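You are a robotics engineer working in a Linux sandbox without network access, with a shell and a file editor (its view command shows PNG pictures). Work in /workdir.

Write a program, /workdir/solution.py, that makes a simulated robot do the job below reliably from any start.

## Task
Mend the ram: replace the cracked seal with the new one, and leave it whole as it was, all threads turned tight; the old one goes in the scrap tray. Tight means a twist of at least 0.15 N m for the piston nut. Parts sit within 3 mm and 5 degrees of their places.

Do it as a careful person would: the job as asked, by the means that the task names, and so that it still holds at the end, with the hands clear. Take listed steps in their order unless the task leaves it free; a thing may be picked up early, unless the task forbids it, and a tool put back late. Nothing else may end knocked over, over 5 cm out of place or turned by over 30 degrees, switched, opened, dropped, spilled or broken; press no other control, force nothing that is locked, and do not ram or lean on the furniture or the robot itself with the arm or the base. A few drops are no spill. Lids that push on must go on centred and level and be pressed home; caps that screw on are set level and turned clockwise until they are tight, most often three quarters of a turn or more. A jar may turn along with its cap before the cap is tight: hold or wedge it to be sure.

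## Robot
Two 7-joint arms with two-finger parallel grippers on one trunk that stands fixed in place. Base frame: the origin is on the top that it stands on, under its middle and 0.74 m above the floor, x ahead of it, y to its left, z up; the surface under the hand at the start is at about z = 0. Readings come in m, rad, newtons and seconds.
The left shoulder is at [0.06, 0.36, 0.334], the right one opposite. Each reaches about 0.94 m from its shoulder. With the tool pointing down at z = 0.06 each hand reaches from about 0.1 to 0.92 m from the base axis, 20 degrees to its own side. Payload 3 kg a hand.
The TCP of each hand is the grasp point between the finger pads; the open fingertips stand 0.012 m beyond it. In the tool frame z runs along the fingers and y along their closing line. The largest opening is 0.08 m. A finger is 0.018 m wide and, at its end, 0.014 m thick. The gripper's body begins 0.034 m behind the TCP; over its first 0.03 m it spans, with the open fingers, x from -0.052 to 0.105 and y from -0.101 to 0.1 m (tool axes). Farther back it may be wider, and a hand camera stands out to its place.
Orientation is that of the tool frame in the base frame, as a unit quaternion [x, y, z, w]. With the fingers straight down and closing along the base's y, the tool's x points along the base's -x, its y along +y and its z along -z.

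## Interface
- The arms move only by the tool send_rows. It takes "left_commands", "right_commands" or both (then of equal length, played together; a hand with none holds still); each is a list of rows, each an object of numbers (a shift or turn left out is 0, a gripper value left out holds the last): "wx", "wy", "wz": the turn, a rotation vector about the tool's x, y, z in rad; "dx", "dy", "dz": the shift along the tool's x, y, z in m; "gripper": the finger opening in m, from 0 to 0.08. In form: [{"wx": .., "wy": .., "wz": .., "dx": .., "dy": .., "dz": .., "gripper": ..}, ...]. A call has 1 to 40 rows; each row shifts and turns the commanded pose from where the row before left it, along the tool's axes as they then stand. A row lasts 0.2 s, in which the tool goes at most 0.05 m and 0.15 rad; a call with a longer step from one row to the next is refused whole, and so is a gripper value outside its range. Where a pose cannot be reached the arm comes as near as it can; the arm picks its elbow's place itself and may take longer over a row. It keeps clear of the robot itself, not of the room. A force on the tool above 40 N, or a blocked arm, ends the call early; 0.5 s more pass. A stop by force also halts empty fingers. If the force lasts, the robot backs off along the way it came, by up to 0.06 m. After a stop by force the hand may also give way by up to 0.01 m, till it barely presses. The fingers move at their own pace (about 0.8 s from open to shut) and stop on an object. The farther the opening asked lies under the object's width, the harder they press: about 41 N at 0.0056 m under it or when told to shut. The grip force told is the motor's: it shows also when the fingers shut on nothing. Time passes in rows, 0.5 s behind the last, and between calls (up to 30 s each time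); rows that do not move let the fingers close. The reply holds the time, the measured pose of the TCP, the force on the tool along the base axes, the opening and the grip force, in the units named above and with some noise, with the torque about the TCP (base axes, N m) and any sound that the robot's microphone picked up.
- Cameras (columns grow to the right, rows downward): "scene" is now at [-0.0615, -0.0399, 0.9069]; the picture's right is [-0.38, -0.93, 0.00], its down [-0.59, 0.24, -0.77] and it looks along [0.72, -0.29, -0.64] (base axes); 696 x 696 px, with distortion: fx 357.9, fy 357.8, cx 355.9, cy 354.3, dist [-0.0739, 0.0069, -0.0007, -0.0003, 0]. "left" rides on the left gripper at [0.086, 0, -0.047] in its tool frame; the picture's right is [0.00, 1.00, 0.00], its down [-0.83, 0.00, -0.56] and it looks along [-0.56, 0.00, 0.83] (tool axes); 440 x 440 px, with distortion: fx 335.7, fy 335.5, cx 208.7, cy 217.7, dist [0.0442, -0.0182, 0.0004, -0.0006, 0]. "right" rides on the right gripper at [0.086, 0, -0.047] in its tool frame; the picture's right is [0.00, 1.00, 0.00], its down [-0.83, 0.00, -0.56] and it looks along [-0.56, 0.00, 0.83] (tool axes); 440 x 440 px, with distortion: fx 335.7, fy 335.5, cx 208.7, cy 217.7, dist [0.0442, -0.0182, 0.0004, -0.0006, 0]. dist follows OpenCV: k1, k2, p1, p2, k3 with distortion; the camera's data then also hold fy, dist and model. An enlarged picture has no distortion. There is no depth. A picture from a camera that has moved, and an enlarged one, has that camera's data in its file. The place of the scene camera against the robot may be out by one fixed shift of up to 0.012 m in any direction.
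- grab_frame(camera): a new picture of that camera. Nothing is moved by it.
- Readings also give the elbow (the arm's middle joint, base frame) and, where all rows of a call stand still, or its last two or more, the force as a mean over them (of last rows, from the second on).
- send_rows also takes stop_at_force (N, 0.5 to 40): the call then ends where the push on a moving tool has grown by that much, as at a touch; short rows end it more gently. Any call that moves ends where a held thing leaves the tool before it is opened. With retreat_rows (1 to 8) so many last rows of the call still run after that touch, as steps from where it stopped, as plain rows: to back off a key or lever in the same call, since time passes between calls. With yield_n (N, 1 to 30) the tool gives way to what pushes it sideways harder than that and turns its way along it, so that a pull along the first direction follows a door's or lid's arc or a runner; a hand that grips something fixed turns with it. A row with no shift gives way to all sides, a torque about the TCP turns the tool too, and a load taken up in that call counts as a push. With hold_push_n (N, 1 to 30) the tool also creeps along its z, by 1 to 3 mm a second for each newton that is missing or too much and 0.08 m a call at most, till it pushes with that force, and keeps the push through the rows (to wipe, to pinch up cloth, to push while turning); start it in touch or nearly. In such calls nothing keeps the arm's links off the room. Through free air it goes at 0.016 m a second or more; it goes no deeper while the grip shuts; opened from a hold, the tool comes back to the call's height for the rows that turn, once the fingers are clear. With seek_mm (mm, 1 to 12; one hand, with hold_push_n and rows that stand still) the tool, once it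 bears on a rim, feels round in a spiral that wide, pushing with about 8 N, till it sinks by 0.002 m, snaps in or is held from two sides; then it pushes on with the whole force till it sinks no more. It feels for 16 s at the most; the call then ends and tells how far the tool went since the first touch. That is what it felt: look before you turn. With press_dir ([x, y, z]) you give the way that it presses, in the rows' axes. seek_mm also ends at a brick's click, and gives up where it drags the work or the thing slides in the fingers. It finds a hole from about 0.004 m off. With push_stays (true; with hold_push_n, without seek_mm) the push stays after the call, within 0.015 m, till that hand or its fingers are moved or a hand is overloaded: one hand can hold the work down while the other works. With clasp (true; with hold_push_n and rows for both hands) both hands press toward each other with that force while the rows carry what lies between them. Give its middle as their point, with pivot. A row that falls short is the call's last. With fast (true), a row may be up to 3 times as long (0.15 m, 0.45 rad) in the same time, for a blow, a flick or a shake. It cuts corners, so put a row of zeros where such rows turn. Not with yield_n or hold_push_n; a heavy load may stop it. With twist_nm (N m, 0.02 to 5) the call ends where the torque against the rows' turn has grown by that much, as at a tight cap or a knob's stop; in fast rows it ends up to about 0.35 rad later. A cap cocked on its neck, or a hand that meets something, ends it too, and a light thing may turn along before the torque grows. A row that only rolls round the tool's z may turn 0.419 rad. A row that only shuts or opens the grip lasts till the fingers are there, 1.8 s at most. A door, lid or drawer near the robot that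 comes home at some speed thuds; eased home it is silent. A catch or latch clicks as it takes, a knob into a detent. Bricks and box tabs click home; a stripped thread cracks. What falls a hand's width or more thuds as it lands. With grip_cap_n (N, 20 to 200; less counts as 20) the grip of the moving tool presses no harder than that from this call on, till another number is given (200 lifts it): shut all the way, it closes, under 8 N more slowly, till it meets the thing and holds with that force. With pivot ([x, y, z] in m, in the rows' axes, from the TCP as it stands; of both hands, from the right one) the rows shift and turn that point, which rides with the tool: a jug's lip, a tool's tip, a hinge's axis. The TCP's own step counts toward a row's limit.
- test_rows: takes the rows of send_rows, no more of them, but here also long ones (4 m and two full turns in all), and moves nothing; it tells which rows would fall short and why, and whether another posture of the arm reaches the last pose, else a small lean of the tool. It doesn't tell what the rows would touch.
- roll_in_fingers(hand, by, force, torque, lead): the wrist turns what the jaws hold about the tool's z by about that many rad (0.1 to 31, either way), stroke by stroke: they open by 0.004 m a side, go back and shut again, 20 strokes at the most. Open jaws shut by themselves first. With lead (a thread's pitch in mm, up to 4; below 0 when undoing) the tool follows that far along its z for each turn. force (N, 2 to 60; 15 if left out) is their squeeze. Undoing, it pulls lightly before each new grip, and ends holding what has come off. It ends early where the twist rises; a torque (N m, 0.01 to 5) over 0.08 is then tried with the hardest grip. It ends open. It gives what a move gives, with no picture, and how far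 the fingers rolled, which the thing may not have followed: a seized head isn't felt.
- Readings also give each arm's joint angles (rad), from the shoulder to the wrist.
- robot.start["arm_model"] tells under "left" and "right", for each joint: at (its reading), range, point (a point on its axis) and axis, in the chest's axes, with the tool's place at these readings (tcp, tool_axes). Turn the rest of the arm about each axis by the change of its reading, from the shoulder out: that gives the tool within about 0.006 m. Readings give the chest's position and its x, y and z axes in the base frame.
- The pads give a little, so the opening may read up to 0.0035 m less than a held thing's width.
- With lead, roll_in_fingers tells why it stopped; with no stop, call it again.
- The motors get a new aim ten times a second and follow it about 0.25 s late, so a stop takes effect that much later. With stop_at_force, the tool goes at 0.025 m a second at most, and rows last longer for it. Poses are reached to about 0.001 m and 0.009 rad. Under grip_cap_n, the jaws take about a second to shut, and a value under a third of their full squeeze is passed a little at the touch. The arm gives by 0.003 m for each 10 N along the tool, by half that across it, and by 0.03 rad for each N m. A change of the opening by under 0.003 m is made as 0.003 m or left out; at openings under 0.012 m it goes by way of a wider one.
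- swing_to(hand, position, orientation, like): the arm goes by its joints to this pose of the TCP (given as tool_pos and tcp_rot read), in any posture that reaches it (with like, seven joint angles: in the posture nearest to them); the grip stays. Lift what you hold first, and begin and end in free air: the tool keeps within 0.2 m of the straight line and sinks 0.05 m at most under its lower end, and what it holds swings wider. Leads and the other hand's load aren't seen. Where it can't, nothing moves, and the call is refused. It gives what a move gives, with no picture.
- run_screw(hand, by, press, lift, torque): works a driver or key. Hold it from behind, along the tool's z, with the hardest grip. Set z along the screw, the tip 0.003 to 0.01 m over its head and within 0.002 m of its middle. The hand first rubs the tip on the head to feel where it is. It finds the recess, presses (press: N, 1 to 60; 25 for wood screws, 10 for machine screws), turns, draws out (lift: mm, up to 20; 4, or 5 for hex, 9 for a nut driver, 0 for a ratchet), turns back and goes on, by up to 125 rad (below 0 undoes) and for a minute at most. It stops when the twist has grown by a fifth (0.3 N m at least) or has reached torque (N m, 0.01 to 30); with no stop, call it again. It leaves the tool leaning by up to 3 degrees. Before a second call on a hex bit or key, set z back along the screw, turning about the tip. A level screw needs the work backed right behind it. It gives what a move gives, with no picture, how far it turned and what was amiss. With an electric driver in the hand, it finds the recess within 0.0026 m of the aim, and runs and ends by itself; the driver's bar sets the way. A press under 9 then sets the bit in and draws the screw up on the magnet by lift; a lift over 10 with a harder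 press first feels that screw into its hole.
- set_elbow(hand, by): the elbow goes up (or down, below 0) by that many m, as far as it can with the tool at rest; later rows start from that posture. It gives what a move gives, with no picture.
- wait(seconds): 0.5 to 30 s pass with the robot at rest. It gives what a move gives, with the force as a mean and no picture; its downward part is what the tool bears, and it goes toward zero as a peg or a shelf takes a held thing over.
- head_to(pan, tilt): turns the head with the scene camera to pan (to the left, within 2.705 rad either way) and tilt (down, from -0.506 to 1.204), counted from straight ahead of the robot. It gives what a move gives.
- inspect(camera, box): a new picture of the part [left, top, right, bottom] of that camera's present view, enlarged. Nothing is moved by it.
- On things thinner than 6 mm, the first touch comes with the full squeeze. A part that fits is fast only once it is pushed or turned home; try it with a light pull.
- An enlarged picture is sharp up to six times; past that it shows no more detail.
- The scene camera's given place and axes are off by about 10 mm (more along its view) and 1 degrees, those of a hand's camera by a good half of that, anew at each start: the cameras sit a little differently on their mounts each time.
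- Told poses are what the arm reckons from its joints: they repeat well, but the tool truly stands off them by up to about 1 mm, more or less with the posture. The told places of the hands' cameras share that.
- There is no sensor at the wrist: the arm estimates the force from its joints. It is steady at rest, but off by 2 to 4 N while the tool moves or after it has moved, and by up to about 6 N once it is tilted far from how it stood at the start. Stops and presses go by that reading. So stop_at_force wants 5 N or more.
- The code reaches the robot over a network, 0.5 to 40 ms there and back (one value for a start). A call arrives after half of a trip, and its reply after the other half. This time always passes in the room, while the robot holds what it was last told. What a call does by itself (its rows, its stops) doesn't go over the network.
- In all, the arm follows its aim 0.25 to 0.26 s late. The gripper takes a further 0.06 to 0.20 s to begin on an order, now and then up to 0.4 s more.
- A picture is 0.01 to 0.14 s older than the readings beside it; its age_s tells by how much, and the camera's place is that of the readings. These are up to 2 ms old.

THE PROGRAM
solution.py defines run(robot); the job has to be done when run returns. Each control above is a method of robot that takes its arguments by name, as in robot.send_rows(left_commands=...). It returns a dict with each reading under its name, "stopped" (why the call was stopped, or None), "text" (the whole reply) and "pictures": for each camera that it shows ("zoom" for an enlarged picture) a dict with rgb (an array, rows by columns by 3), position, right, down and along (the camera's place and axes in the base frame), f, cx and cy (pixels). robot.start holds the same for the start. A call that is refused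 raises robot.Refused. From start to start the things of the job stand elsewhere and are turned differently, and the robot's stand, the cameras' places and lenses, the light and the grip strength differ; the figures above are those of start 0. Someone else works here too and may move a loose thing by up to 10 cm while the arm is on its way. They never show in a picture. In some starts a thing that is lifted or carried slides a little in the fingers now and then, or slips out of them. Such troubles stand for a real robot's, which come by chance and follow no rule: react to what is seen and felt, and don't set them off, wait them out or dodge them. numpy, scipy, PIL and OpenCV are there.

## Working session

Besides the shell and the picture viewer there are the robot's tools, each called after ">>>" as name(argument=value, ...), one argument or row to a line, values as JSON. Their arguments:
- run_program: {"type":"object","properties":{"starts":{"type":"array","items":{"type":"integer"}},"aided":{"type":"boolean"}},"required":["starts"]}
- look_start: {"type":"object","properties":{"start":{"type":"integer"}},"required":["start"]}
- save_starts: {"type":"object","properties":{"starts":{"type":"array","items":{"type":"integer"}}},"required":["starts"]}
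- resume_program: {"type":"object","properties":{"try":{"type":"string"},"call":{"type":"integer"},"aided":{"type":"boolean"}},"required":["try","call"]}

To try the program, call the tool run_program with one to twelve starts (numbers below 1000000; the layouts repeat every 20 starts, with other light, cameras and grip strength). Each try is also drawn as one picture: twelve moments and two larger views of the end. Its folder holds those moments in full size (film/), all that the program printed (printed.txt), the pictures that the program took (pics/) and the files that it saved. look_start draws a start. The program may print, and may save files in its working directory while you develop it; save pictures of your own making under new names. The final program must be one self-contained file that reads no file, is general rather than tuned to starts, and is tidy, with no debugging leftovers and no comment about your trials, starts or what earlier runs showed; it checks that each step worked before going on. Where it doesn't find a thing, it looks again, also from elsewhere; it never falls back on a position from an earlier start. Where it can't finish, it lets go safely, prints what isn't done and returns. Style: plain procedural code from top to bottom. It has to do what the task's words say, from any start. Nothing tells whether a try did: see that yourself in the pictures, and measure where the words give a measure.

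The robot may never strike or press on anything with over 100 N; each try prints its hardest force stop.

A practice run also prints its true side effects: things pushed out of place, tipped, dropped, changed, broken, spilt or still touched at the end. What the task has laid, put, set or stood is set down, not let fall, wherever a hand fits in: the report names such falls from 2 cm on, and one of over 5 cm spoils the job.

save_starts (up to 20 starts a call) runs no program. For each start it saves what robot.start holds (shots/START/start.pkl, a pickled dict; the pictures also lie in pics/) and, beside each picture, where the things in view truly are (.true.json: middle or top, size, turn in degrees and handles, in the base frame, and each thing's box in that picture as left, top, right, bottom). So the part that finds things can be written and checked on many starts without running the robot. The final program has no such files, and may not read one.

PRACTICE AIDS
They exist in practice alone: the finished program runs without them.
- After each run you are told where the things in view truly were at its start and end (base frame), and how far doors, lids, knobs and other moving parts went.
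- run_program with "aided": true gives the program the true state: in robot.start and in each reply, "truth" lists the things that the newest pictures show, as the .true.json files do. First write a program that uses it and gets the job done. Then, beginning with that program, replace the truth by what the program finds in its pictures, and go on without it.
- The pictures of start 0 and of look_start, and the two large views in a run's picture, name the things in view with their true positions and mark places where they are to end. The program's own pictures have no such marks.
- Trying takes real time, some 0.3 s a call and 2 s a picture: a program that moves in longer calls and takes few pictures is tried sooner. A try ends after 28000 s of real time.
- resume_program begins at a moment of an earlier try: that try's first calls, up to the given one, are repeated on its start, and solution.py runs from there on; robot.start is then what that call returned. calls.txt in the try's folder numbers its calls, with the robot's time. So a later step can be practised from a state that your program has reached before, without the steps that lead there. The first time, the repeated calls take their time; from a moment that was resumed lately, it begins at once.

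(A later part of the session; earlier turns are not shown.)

>>> look_start(
  start=1,
)

```text
time: 0.0
left_tool_pos: [0.4786, -0.0797, 0.3993]
left_tcp_rot: [0.0, 1.0, 0.0, 0.0]
left_contact_force: [0.0, 0.0, 0.0]
left_wrist_torque: [-0.03, 0.01, 0.0]
left_opening: 0.0801
left_grasp_force: 0.1
left_joint angles: [0.73, 0.145, 0.086, 1.71, -0.012, 1.286, 0.819]
left_elbow: [0.1501, 0.2701, 0.6349]
right_tool_pos: [0.3951, -0.4506, 0.444]
right_tcp_rot: [0.001, 1.0, 0.0, -0.001]
right_contact_force: [0.0, 0.1, 0.0]
right_wrist_torque: [-0.02, 0.0, 0.0]
right_opening: 0.0801
right_grasp_force: 0.0
right_joint angles: [-0.188, -0.675, -0.056, 2.409, -0.035, 1.408, -0.225]
right_elbow: [-0.072, -0.339, 0.632]
chest position: [0.0001, -0.0001, 0.3341]
chest axes: [[1.0, -0.0004, 0.0], [0.0004, 1.0, 0.0], [0.0, 0.0, 1.0]]
head pan, tilt: [-0.578, 0.965]
pictures: runs/002_start1/pics/000_scene.png, runs/002_start1/pics/000_right.png, runs/002_start1/pics/000_left.png
```

```bash
cd /workdir; mkdir -p v; cat > /tmp/m.py <<'E'
from PIL import Image
import sys
for g in range(5):
    im=Image.new('RGB',(1392,1392))
    for i in range(4):
        s=g*4+i
        im.paste(Image.open(f'shots/{s}/pics/000_scene.png'),((i%2)*696,(i//2)*696))
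    im.save(f'v/scenes{g}.png')
E
python3 /tmp/m.py
```

```text
(no output)
```

View /workdir/v/scenes0.png

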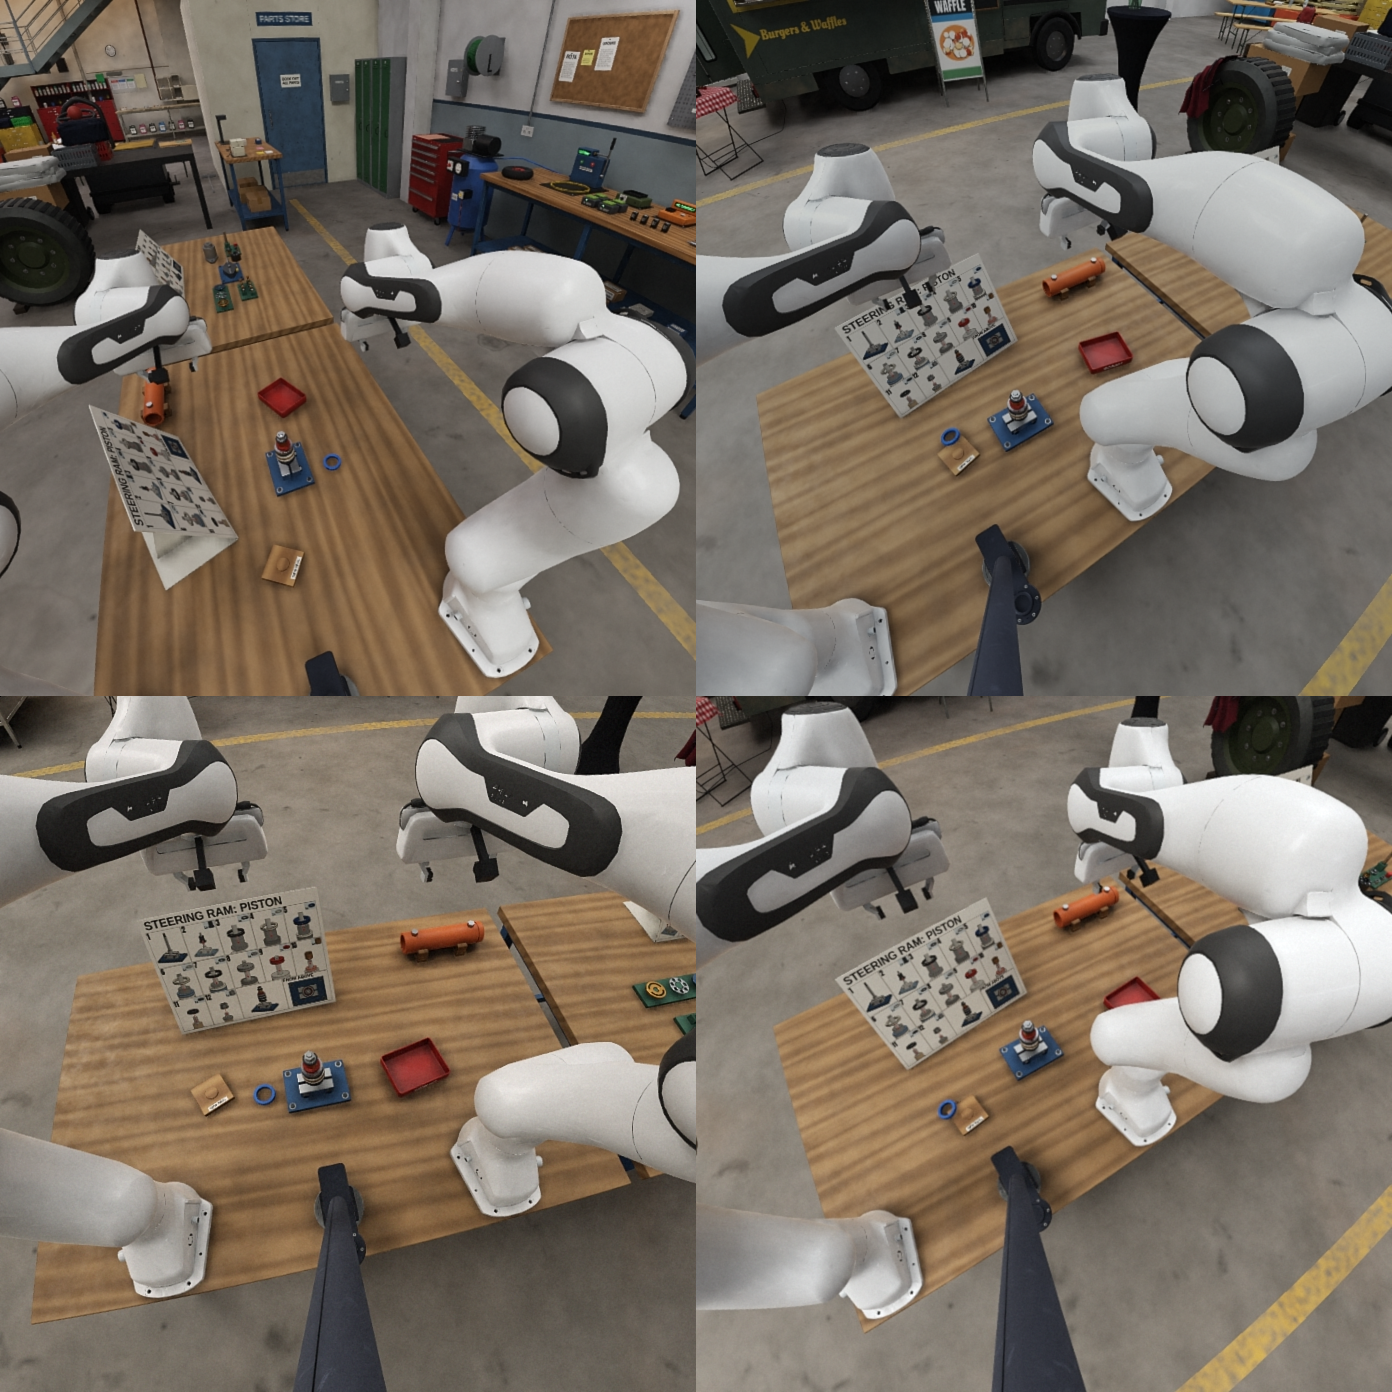

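View /workdir/v/scenes1.png

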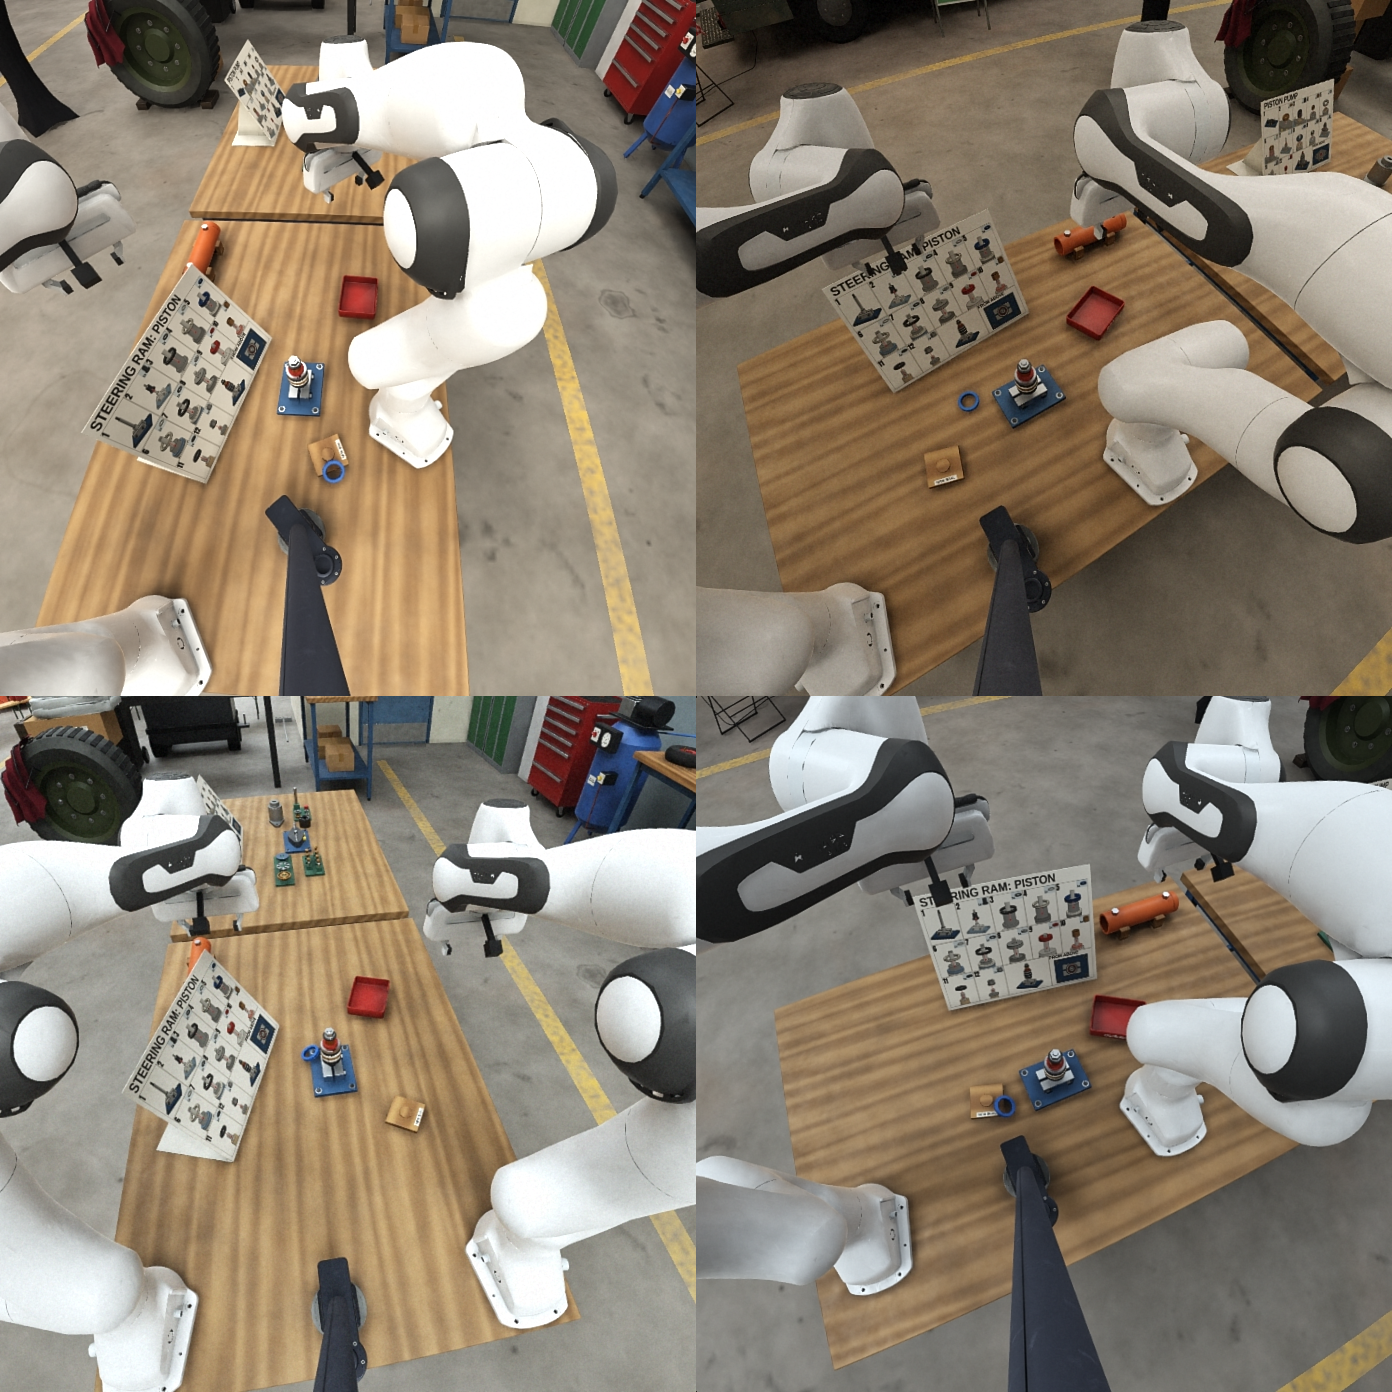

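View /workdir/v/scenes2.png

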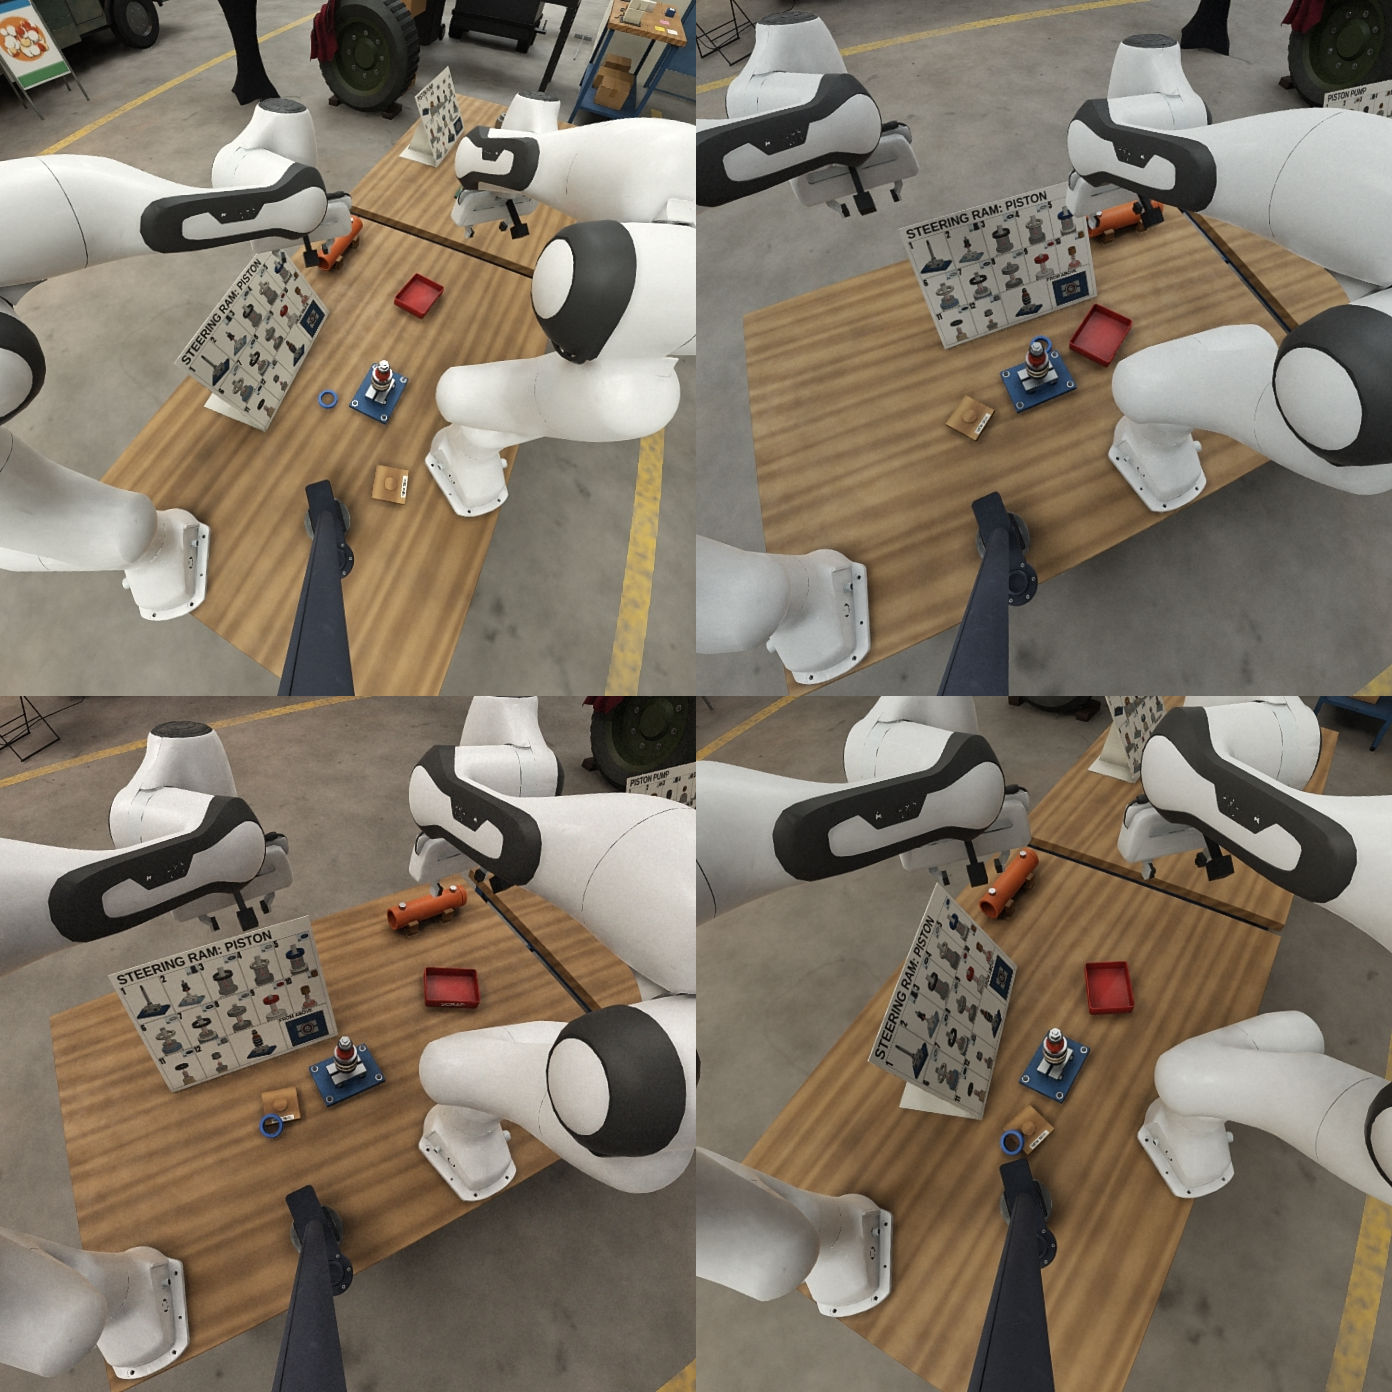

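View /workdir/v/scenes3.png

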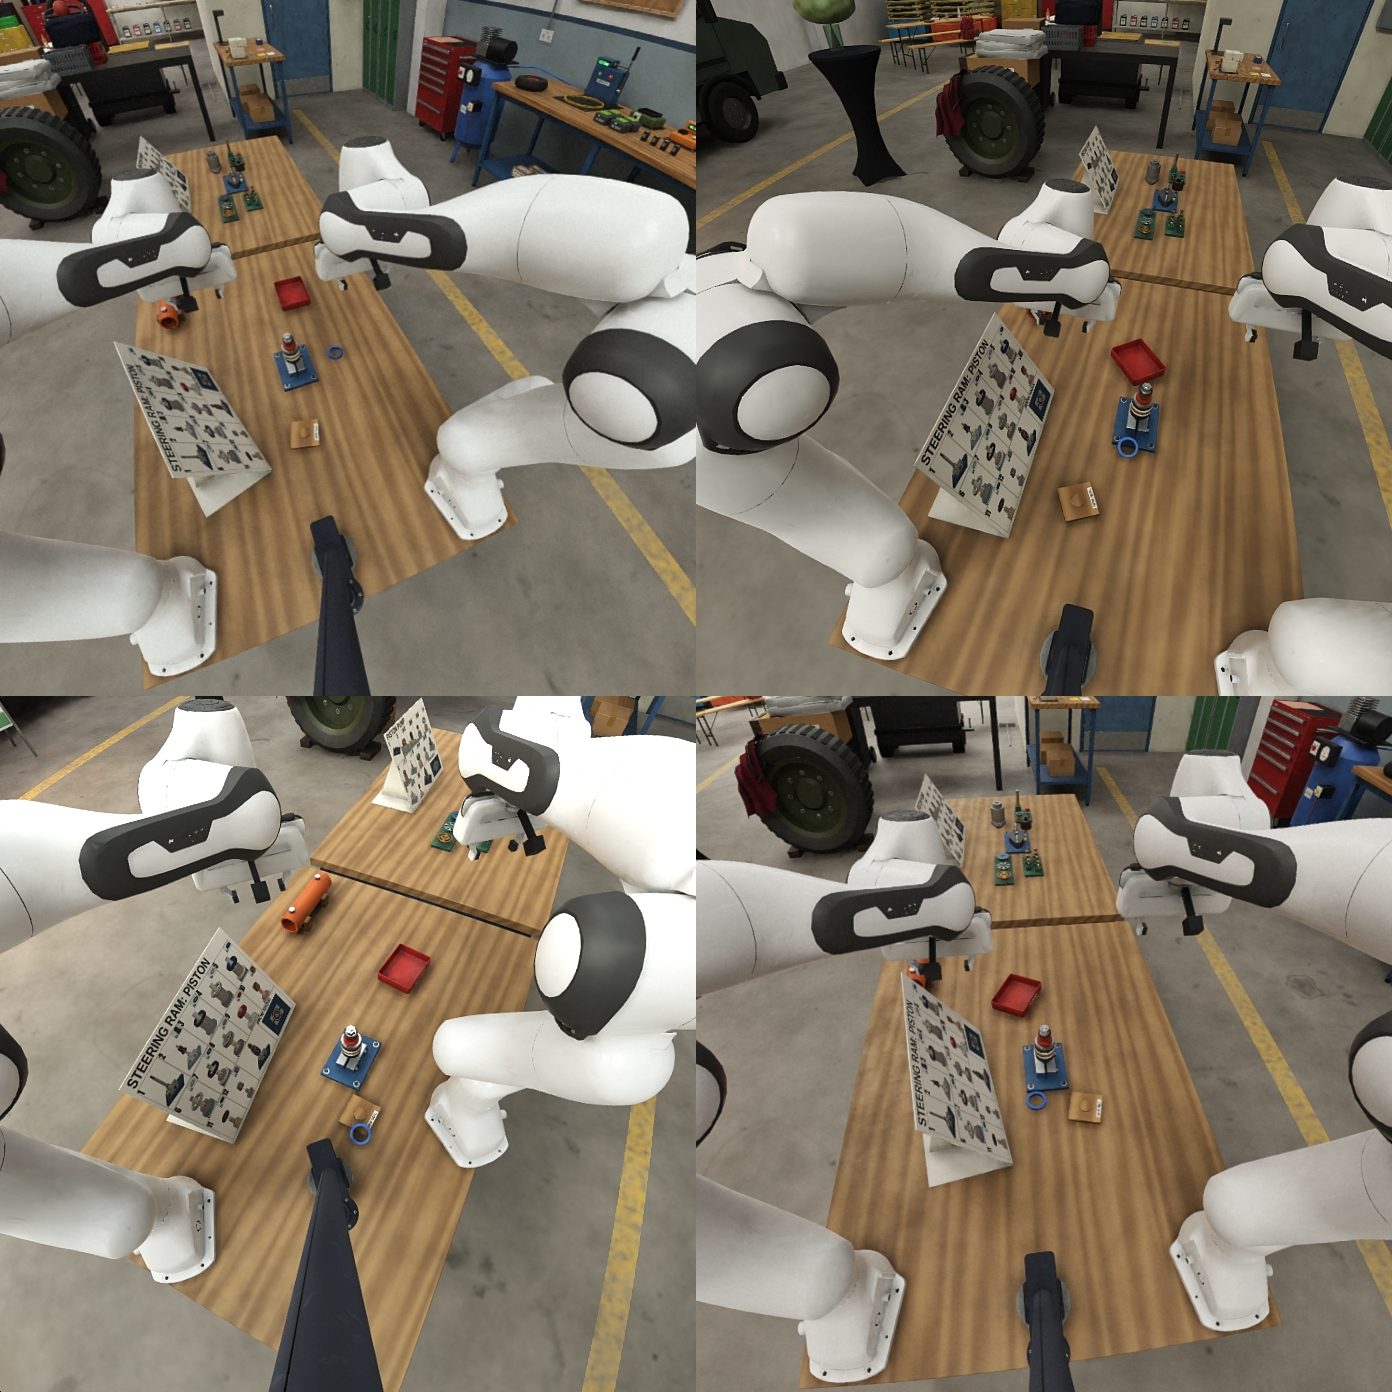

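View /workdir/v/scenes4.png

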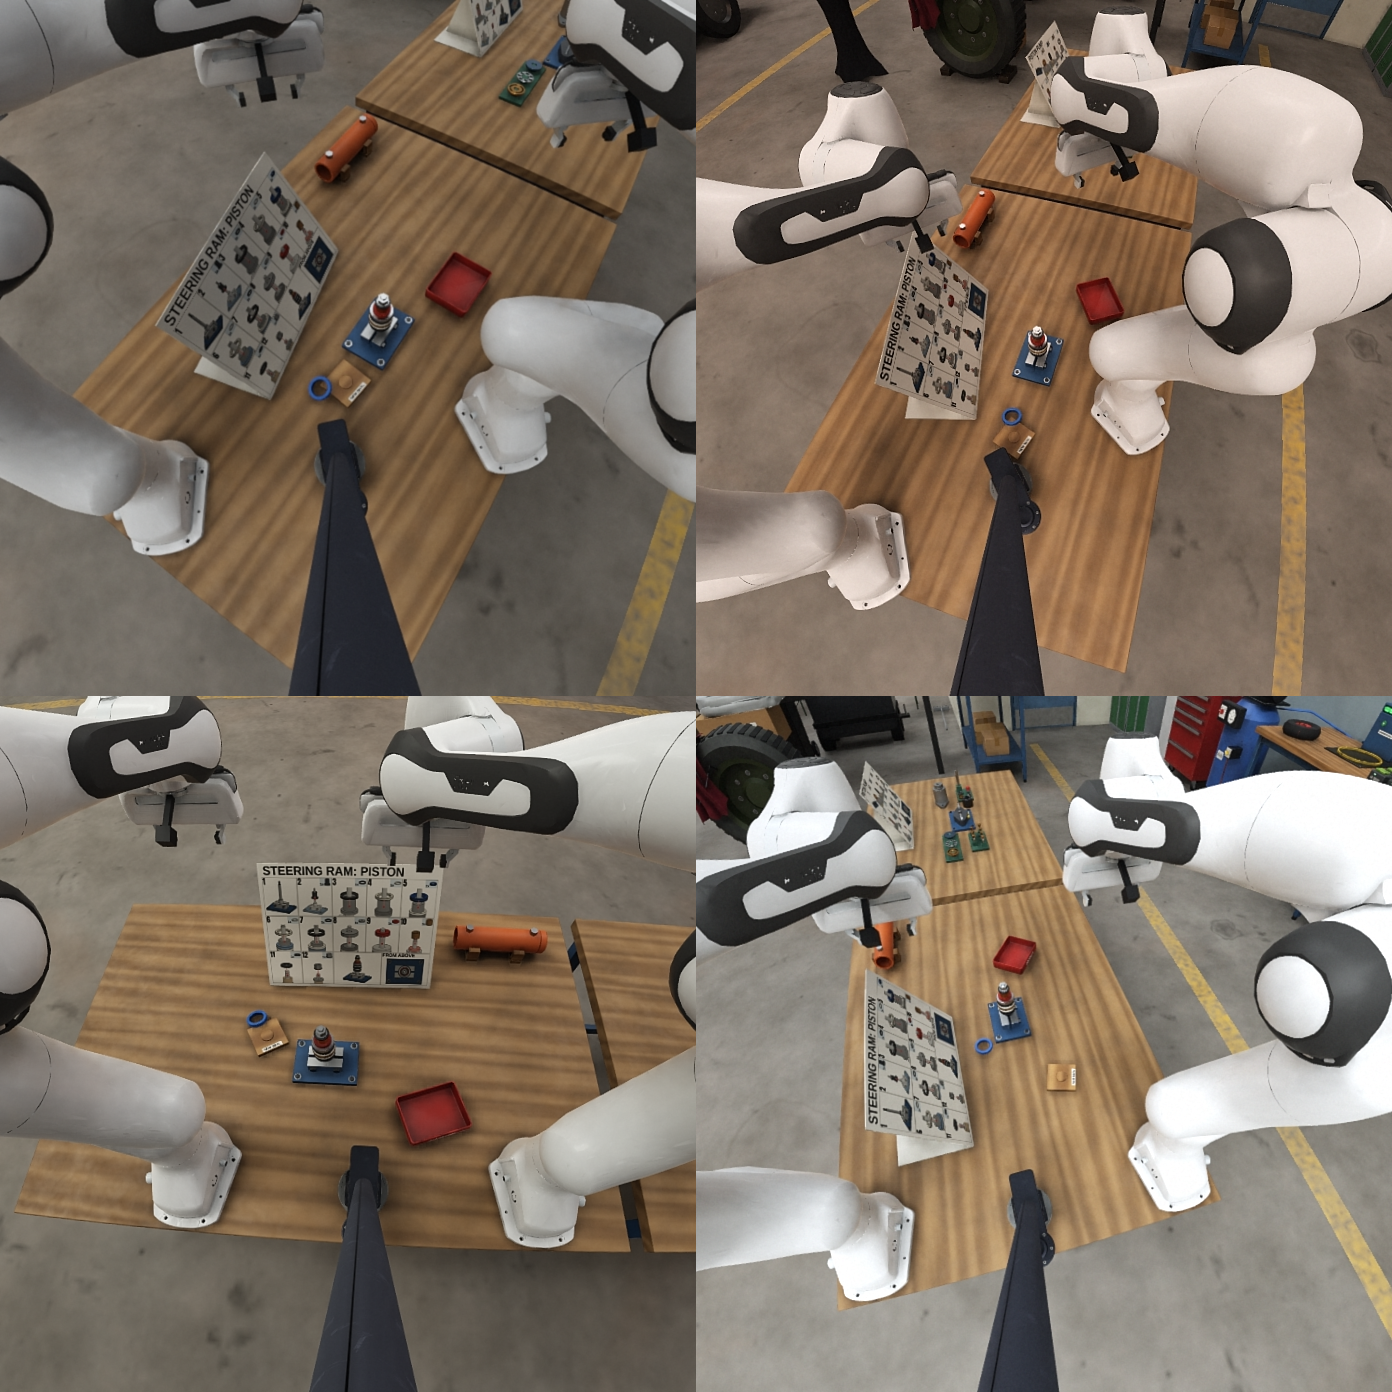

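```bash
cd /workdir; cat > solution.py <<'E'
import numpy as np
from scipy.spatial.transform import Rotation as Rot
def run(robot):
    r=robot.inspect(camera='scene',box=[250,160,450,300]); print(r['text']); print({k:(v if k!='rgb' else v.shape) for k,v in r['pictures']['zoom'].items()})
    r=robot.inspect(camera='scene',box=[255,165,355,235])
    r=robot.inspect(camera='scene',box=[345,165,445,235])
    r=robot.inspect(camera='scene',box=[255,220,355,295])
    r=robot.inspect(camera='scene',box=[345,220,445,295])
    r=robot.inspect(camera='scene',box=[240,300,370,400])
    r=robot.grab_frame(camera='right'); print(r['text']); print(r.keys())
    r=robot.swing_to(hand='right',position=[0.35,-0.2,0.4],orientation=[0,1,0,0]); print(r['text'])
    r=robot.swing_to(hand='left',position=[0.30,0.1,0.25],orientation=[0,1,0,0]); print(r['text'])
    r=robot.grab_frame(camera='left')
    r=robot.swing_to(hand='left',position=[0.26,0.1,0.19],orientation=[0,1,0,0]); print(r['text'])
    r=robot.grab_frame(camera='left')
    r=robot.inspect(camera='left',box=[120,120,320,320]); print(r['text']); print({k:(v if k!='rgb' else v.shape) for k,v in r['pictures']['zoom'].items()})
    r=robot.send_rows(left_commands=[{'dx':0.02}]); print(r['text']); print(r.keys(), r['pictures'].keys())
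    r=robot.test_rows(left_commands=[{'dx':0.2},{'dx':0.2},{'wz':3}]); print(r)
E
```

```text
(no output)
```

>>> run_program(
  starts=[18],
  aided=true,
)

```text
start 18: the program ran to its end; ended at 6 s after 15 calls; force stops 0; side effects: none; picture: runs/003_start18/film.png
truly, at the start (base frame, m): guide ring middle [0.29, 0.1, 0.072], turned -90.0 degrees; new seal middle [0.397, 0.284, 0.012], turned 90.0 degrees; backing ring middle [0.29, 0.1, 0.095], turned -90.0 degrees; guide ring middle [0.29, 0.1, 0.102], turned -90.0 degrees; piston plate middle [0.29, 0.1, 0.112], turned -90.0 degrees; buffer ring middle [0.29, 0.1, 0.121], turned -90.0 degrees; cushion sleeve middle [0.29, 0.1, 0.135], turned -90.0 degrees; thick washer middle [0.29, 0.1, 0.148], turned -90.0 degrees; piston nut middle [0.29, 0.1, 0.157], turned -90.0 degrees; cracked seal middle [0.29, 0.1, 0.087], turned -90.0 degrees; ram scrap top [0.173, -0.146, 0.004], turned -70.0 degrees; leaflet middle [0.606, 0.061, 0.133], turned -89.0 degrees
truly, at the end (base frame, m): piston body middle [0.29, 0.1, 0.083], turned -90.0 degrees; guide ring middle [0.29, 0.1, 0.072], turned -90.0 degrees; backing ring middle [0.29, 0.1, 0.079], turned -90.0 degrees; new seal middle [0.397, 0.284, 0.012], turned 90.0 degrees; backing ring middle [0.29, 0.1, 0.095], turned -90.0 degrees; guide ring middle [0.29, 0.1, 0.102], turned -90.0 degrees; piston plate middle [0.29, 0.1, 0.112], turned -90.0 degrees; buffer ring middle [0.29, 0.1, 0.121], turned -90.0 degrees; cushion sleeve middle [0.29, 0.1, 0.135], turned -90.0 degrees; thick washer middle [0.29, 0.1, 0.148], turned -90.0 degrees; piston nut middle [0.29, 0.1, 0.157], turned -90.0 degrees; cracked seal middle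 [0.29, 0.1, 0.087], turned -90.0 degrees; ram scrap top [0.173, -0.146, 0.004], turned -70.0 degrees; seal block middle [0.351, 0.25, 0.008], turned -60.0 degrees; scrap tray middle [0.173, -0.146, 0.016], turned -70.0 degrees; leaflet middle [0.606, 0.061, 0.133], turned -89.0 degrees
 would meet the robot's body; short by 0.166 m and 0.0 rad; another posture of the arm reaches the last pose)", 'left hand would fall short': "row 2, 3 (row 2: the arm would meet the robot's body; short by 0.166 m and 0.0 rad; another posture of the arm reaches the last pose)", 'truth': [{'name': 'piston body', 'centre': [0.29, 0.1, 0.083], 'size': [0.049, 0.049, 0.046], 'yaw': -90.0, 'tilt': 0, 'foot_top_z': [0.06, 0.107]}, {'name': 'guide ring', 'centre': [0.29, 0.1, 0.072], 'size': [0.05, 0.05, 0.008], 'yaw': -90.0, 'tilt': 0, 'foot_top_z': [0.068, 0.076]}, {'name': 'backing ring', 'centre': [0.29, 0.1, 0.079], 'size': [0.051, 0.051, 0.006], 'yaw': -90.0, 'tilt': 0, 'foot_top_z': [0.076, 0.082]}, {'name': 'new seal', 'centre': [0.397, 0.284, 0.012], 'size': [0.051, 0.051, 0.01], 'yaw': 90.0, 'tilt': 17, 'foot_top_z': [-0.003, 0.027]}, {'name': 'backing ring', 'centre': [0.29, 0.1, 0.095], 'size': [0.051, 0.051, 0.006], 'yaw': -90.0, 'tilt': 0, 'foot_top_z': [0.092, 0.098]}, {'name': 'guide ring', 'centre': [0.29, 0.1, 0.102], 'size': [0.05, 0.05, 0.008], 'yaw': -90.0, 'tilt': 0, 'foot_top_z': [0.098, 0.106]}, {'name': 'piston plate', 'centre': [0.29, 0.1, 0.112], 'size': [0.049, 0.049, 0.01], 'yaw': -90.0, 'tilt': 0, 'foot_top_z': [0.107, 0.117]}, {'name': 'buffer ring', 'centre': [0.29, 0.1, 0.121], 'size': [0.038, 0.038, 0.009], 'yaw': -90.0, 'tilt': 0, 'foot_top_z': [0.116, 0.125]}, {'name': 'cushion sleeve', 'centre': [0.29, 0.1, 0.135], 'size': [0.026, 0.026, 0.02], 'yaw': -90.0,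 'tilt': 0, 'foot_top_z': [0.125, 0.145]}, {'name': 'thick washer', 'centre': [0.29, 0.1, 0.148], 'size': [0.032, 0.032, 0.005], 'yaw': -90.0, 'tilt': 0, 'foot_top_z': [0.145, 0.15]}, {'name': 'piston nut', 'centre': [0.29, 0.1, 0.157], 'size': [0.025, 0.025, 0.014], 'yaw': -90.0, 'tilt': 0, 'foot_top_z': [0.15, 0.164]}, {'name': 'cracked seal', 'centre': [0.29, 0.1, 0.087], 'size': [0.051, 0.051, 0.01], 'yaw': -90.0, 'tilt': 0, 'foot_top_z': [0.082, 0.092]}, {'name': 'ram scrap', 'top': [0.173, -0.146, 0.004], 'size': [0.134, 0.104], 'yaw': -70.0}, {'name': 'seal block', 'centre': [0.351, 0.25, 0.008], 'size': [0.08, 0.08, 0.016], 'yaw': -60.0, 'tilt': 0, 'foot_top_z': [0.0, 0.016]}, {'name': 'scrap tray', 'centre': [0.173, -0.146, 0.016], 'size': [0.14, 0.11, 0.032], 'yaw': -70.0, 'tilt': 0, 'foot_top_z': [0.0, 0.032]}, {'name': 'leaflet', 'centre': [0.606, 0.061, 0.133], 'size': [0.42, 0.193, 0.265], 'yaw': -89.0, 'tilt': 0, 'foot_top_z': [0.0, 0.265]}], 'pictures': {}}
```

```bash
cd /workdir; ls -R runs/003_start18; cut -c1-700 runs/003_start18/printed.txt; cat runs/003_start18/calls.txt
```

```text
runs/003_start18:
calls.txt
film
film.png
pics
printed.txt
solution.py

runs/003_start18/film:
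00_0s.png
01_0s.png
02_0s.png
03_5s.png
04_5s.png
05_5s.png
06_5s.png
07_5s.png
08_5s.png
09_6s.png
10_6s.png
11_6s.png

runs/003_start18/pics:
000_left.json
000_left.png
000_right.json
000_right.png
000_scene.json
000_scene.png
001_zoom.json
001_zoom.png
002_zoom.json
002_zoom.png
003_zoom.json
003_zoom.png
004_zoom.json
004_zoom.png
005_zoom.json
005_zoom.png
006_zoom.json
006_zoom.png
007_right.json
007_right.png
010_left.json
010_left.png
013_left.json
013_left.png
014_zoom.json
014_zoom.png
3.40 times; it has an f, cx and cy of its own
{'position': array([-0.0863,  0.0036,  0.8677]), 'right': array([ 0.0489, -0.9988,  0.    ]), 'down': array([-0.8979, -0.044 , -0.4379]), 'along': array([ 0.4374,  0.0214, -0.899 ]), 'f': 1351.2, 'cx': 368.5, 'cy': 778.7, 'age_s': 0.032, 'rgb': (696, 696, 3)}
taken
dict_keys(['stopped', 'text', 'taken', 'truth', 'pictures'])
time: 1.9
left_tool_pos: [0.5556, 0.3401, 0.4034]
left_tcp_rot: [-0.001, 1.0, 0.0, 0.001]
left_contact_force: [-0.1, -0.2, 0.1]
left_wrist_torque: [0.01, 0.0, -0.02]
left_opening: 0.08
left_grasp_force: 0.0
left_joint angles: [0.065, -0.201, -0.023, 2.11, -0.005, 1.23, 0.045]
left_elbow: [0.078, 0.3611, 0.6599]
right_tool_pos: [0.3499, -0.2004, 0.3998]
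right_tcp_rot: [0.001, 1.0, 0.001, 0.001]
right_contact_force: [-0.3, 1.6, 0.1]
right_wrist_torque: [0.01, -0.02, 0.17]
right_opening: 0.08
right_grasp_force: 0.0
right_joint angles: [0.414, -0.735, 0.072, 2.559, 0.051, 1.312, 0.454]
right_elbow: [-0.0801, -0.4149, 0.6239]
chest position: [0.0001, 0.0001, 0.334]
chest axes: [[1.0, -0.0002, 0.0], [0.0002, 1.0, 0.0], [0.0, 0.0, 1.0]]
head pan, tilt: [0.049, 1.117]
time: 3.7
left_tool_pos: [0.2994, 0.1004, 0.2492]
left_tcp_rot: [0.0, 1.0, 0.0, -0.001]
left_contact_force: [0.5, -1.1, -0.2]
left_wrist_torque: [0.19, 0.06, 0.07]
left_opening: 0.08
left_grasp_force: 0.1
left_joint angles: [0.267, -0.572, 0.588, 2.777, 0.396, 0.897, 0.524]
left_elbow: [-0.062, 0.3459, 0.6368]
right_tool_pos: [0.3502, -0.2, 0.3998]
right_tcp_rot: [0.0, 1.0, 0.0, 0.0]
right_contact_force: [-0.4, 1.7, -0.1]
right_wrist_torque: [0.01, -0.04, 0.19]
right_opening: 0.08
right_grasp_force: 0.0
right_joint angles: [0.414, -0.731, 0.072, 2.557, 0.051, 1.314, 0.456]
right_elbow: [-0.0801, -0.4149, 0.6239]
chest position: [0.0001, 0.0001, 0.334]
chest axes: [[1.0, 0.0001, 0.0], [-0.0001, 1.0, 0.0], [0.0, 0.0, 1.0]]
head pan, tilt: [0.049, 1.117]
time: 5.4
left_tool_pos: [0.2595, 0.1003, 0.1902]
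left_tcp_rot: [0.001, 1.0, -0.002, 0.0]
left_contact_force: [-0.6, -0.4, 0.3]
left_wrist_torque: [0.07, -0.01, 0.11]
left_opening: 0.08
left_grasp_force: 0.1
left_joint angles: [-0.086, -0.853, 1.157, 2.854, 0.97, 0.995, 0.227]
left_elbow: [-0.1489, 0.2659, 0.567]
right_tool_pos: [0.3503, -0.2001, 0.3998]
right_tcp_rot: [0.0, 1.0, 0.0, 0.0]
right_contact_force: [-0.2, 1.7, 0.2]
right_wrist_torque: [0.01, -0.02, 0.18]
right_opening: 0.08
right_grasp_force: 0.1
right_joint angles: [0.414, -0.731, 0.072, 2.557, 0.051, 1.314, 0.456]
right_elbow: [-0.0801, -0.4149, 0.6239]
chest position: [0.0002, 0.0001, 0.334]
chest axes: [[1.0, 0.0001, 0.0], [-0.0001, 1.0, 0.0], [0.0, 0.0, 1.0]]
head pan, tilt: [0.049, 1.117]
2.21 times; it has an f, cx and cy of its own
{'position': array([0.1734, 0.1013, 0.2381]), 'right': array([ 0.0028,  1.    , -0.003 ]), 'down': array([ 8.275e-01, -7.000e-04,  5.615e-01]), 'along': array([ 0.5615, -0.0041, -0.8275]), 'f': 740.8, 'cx': 195.1, 'cy': 215.0, 'age_s': 0.021, 'rgb': (440, 440, 3)}
time: 6.1
left_tool_pos: [0.2405, 0.1003, 0.1903]
left_tcp_rot: [0.0, 1.0, -0.003, 0.001]
left_contact_force: [-0.6, -0.2, 1.4]
left_wrist_torque: [0.16, -0.14, 0.11]
left_opening: 0.08
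left_grasp_force: 0.1
left_joint angles: [-0.002, -0.895, 1.14, 2.887, 0.986, 1.018, 0.267]
left_elbow: [-0.165, 0.2851, 0.559]
right_tool_pos: [0.3504, -0.2001, 0.3998]
right_tcp_rot: [0.0, 1.0, 0.0, 0.0]
right_contact_force: [-0.4, 1.5, 0.1]
right_wrist_torque: [0.02, -0.04, 0.19]
right_opening: 0.08
right_grasp_force: 0.1
right_joint angles: [0.414, -0.731, 0.072, 2.557, 0.051, 1.314, 0.454]
right_elbow: [-0.079, -0.4149, 0.624]
left joints allow a turn about the tool's z of: [5.411, -1.92]
chest position: [0.0002, 0.0001, 0.334]
chest axes: [[1.0, 0.0, 0.0], [0.0, 1.0, 0.0], [0.0, 0.0, 1.0]]
head pan, tilt: [0.049, 1.117]
dict_keys(['stopped', 'text', 'time', 'left_tool_pos', 'left_tcp_rot', 'left_contact_force', 'left_wrist_torque', 'left_opening', 'left_grasp_force', 'left_joint angles', 'left_elbow', 'right_tool_pos', 'right_tcp_rot', 'right_contact_force', 'right_wrist_torque', 'right_opening', 'right_grasp_force', 'right_joint angles', 'right_elbow', "left joints allow a turn about the tool's z of", 'chest position', 'chest axes', 'head pan, tilt', 'truth', 'pictures']) dict_keys([])
{'stopped': None, 'text': "left hand would fall short: row 2, 3 (row 2: the arm would meet the robot's body; short by 0.166 m and 0.0 rad; another posture of the arm reaches the last pose)", 'left hand would fall short': "row 2, 3 (row 2: the arm would meet the robot's body; short by 0.166 m and 0.0 rad; another posture of the arm reaches the last pose)", 'truth': [{'name': 'piston body', 'centre': [0.29, 0.1, 0.083], 'size': [0.049, 0.049, 0.046], 'yaw': -90.0, 'tilt': 0, 'foot_top_z': [0.06, 0.107]}, {'name': 'guide ring', 'centre': [0.29, 0.1, 0.072], 'size': [0.05, 0.05, 0.008], 'yaw': -90.0, 'tilt': 0, 'foot_top_z': [0.068, 0.076]}, {'name': 'backing ring', 'centre': [0.29, 0.1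, 0.079],
1 0.0 s inspect
2 0.1 s inspect
3 0.1 s inspect
4 0.1 s inspect
5 0.1 s inspect
6 0.1 s inspect
7 0.1 s grab_frame
8 1.9 s swing_to
9 3.7 s swing_to
10 3.7 s grab_frame
11 5.4 s swing_to
12 5.4 s grab_frame
13 5.4 s inspect
14 6.1 s send_rows
15 6.1 s test_rows
```

```bash
cd /workdir; cat > mont.py <<'E'
#!/usr/bin/env python3
"""mont.py out cols size files... : labelled montage"""
import sys,os
from PIL import Image,ImageDraw
out,cols,size=sys.argv[1],int(sys.argv[2]),int(sys.argv[3]); fs=sys.argv[4:]
rows=(len(fs)+cols-1)//cols
im=Image.new('RGB',(cols*size,rows*size))
for i,f in enumerate(fs):
    a=Image.open(f).convert('RGB'); s=size/max(a.size); a=a.resize((int(a.size[0]*s),int(a.size[1]*s)),Image.LANCZOS)
    ImageDraw.Draw(a).text((3,3),'/'.join(f.split('/')[-3:]).replace('/pics','').replace('.png',''),fill=(255,255,0))
    im.paste(a,((i%cols)*size,(i//cols)*size))
im.save(out)
E
chmod +x mont.py; P=runs/003_start18/pics; ./mont.py v/a.png 2 696 $P/002_zoom.png $P/003_zoom.png $P/004_zoom.png $P/005_zoom.png; ./mont.py v/b.png 2 660 $P/006_zoom.png $P/010_left.png $P/013_left.png $P/014_zoom.png
```

```text
(no output)
```

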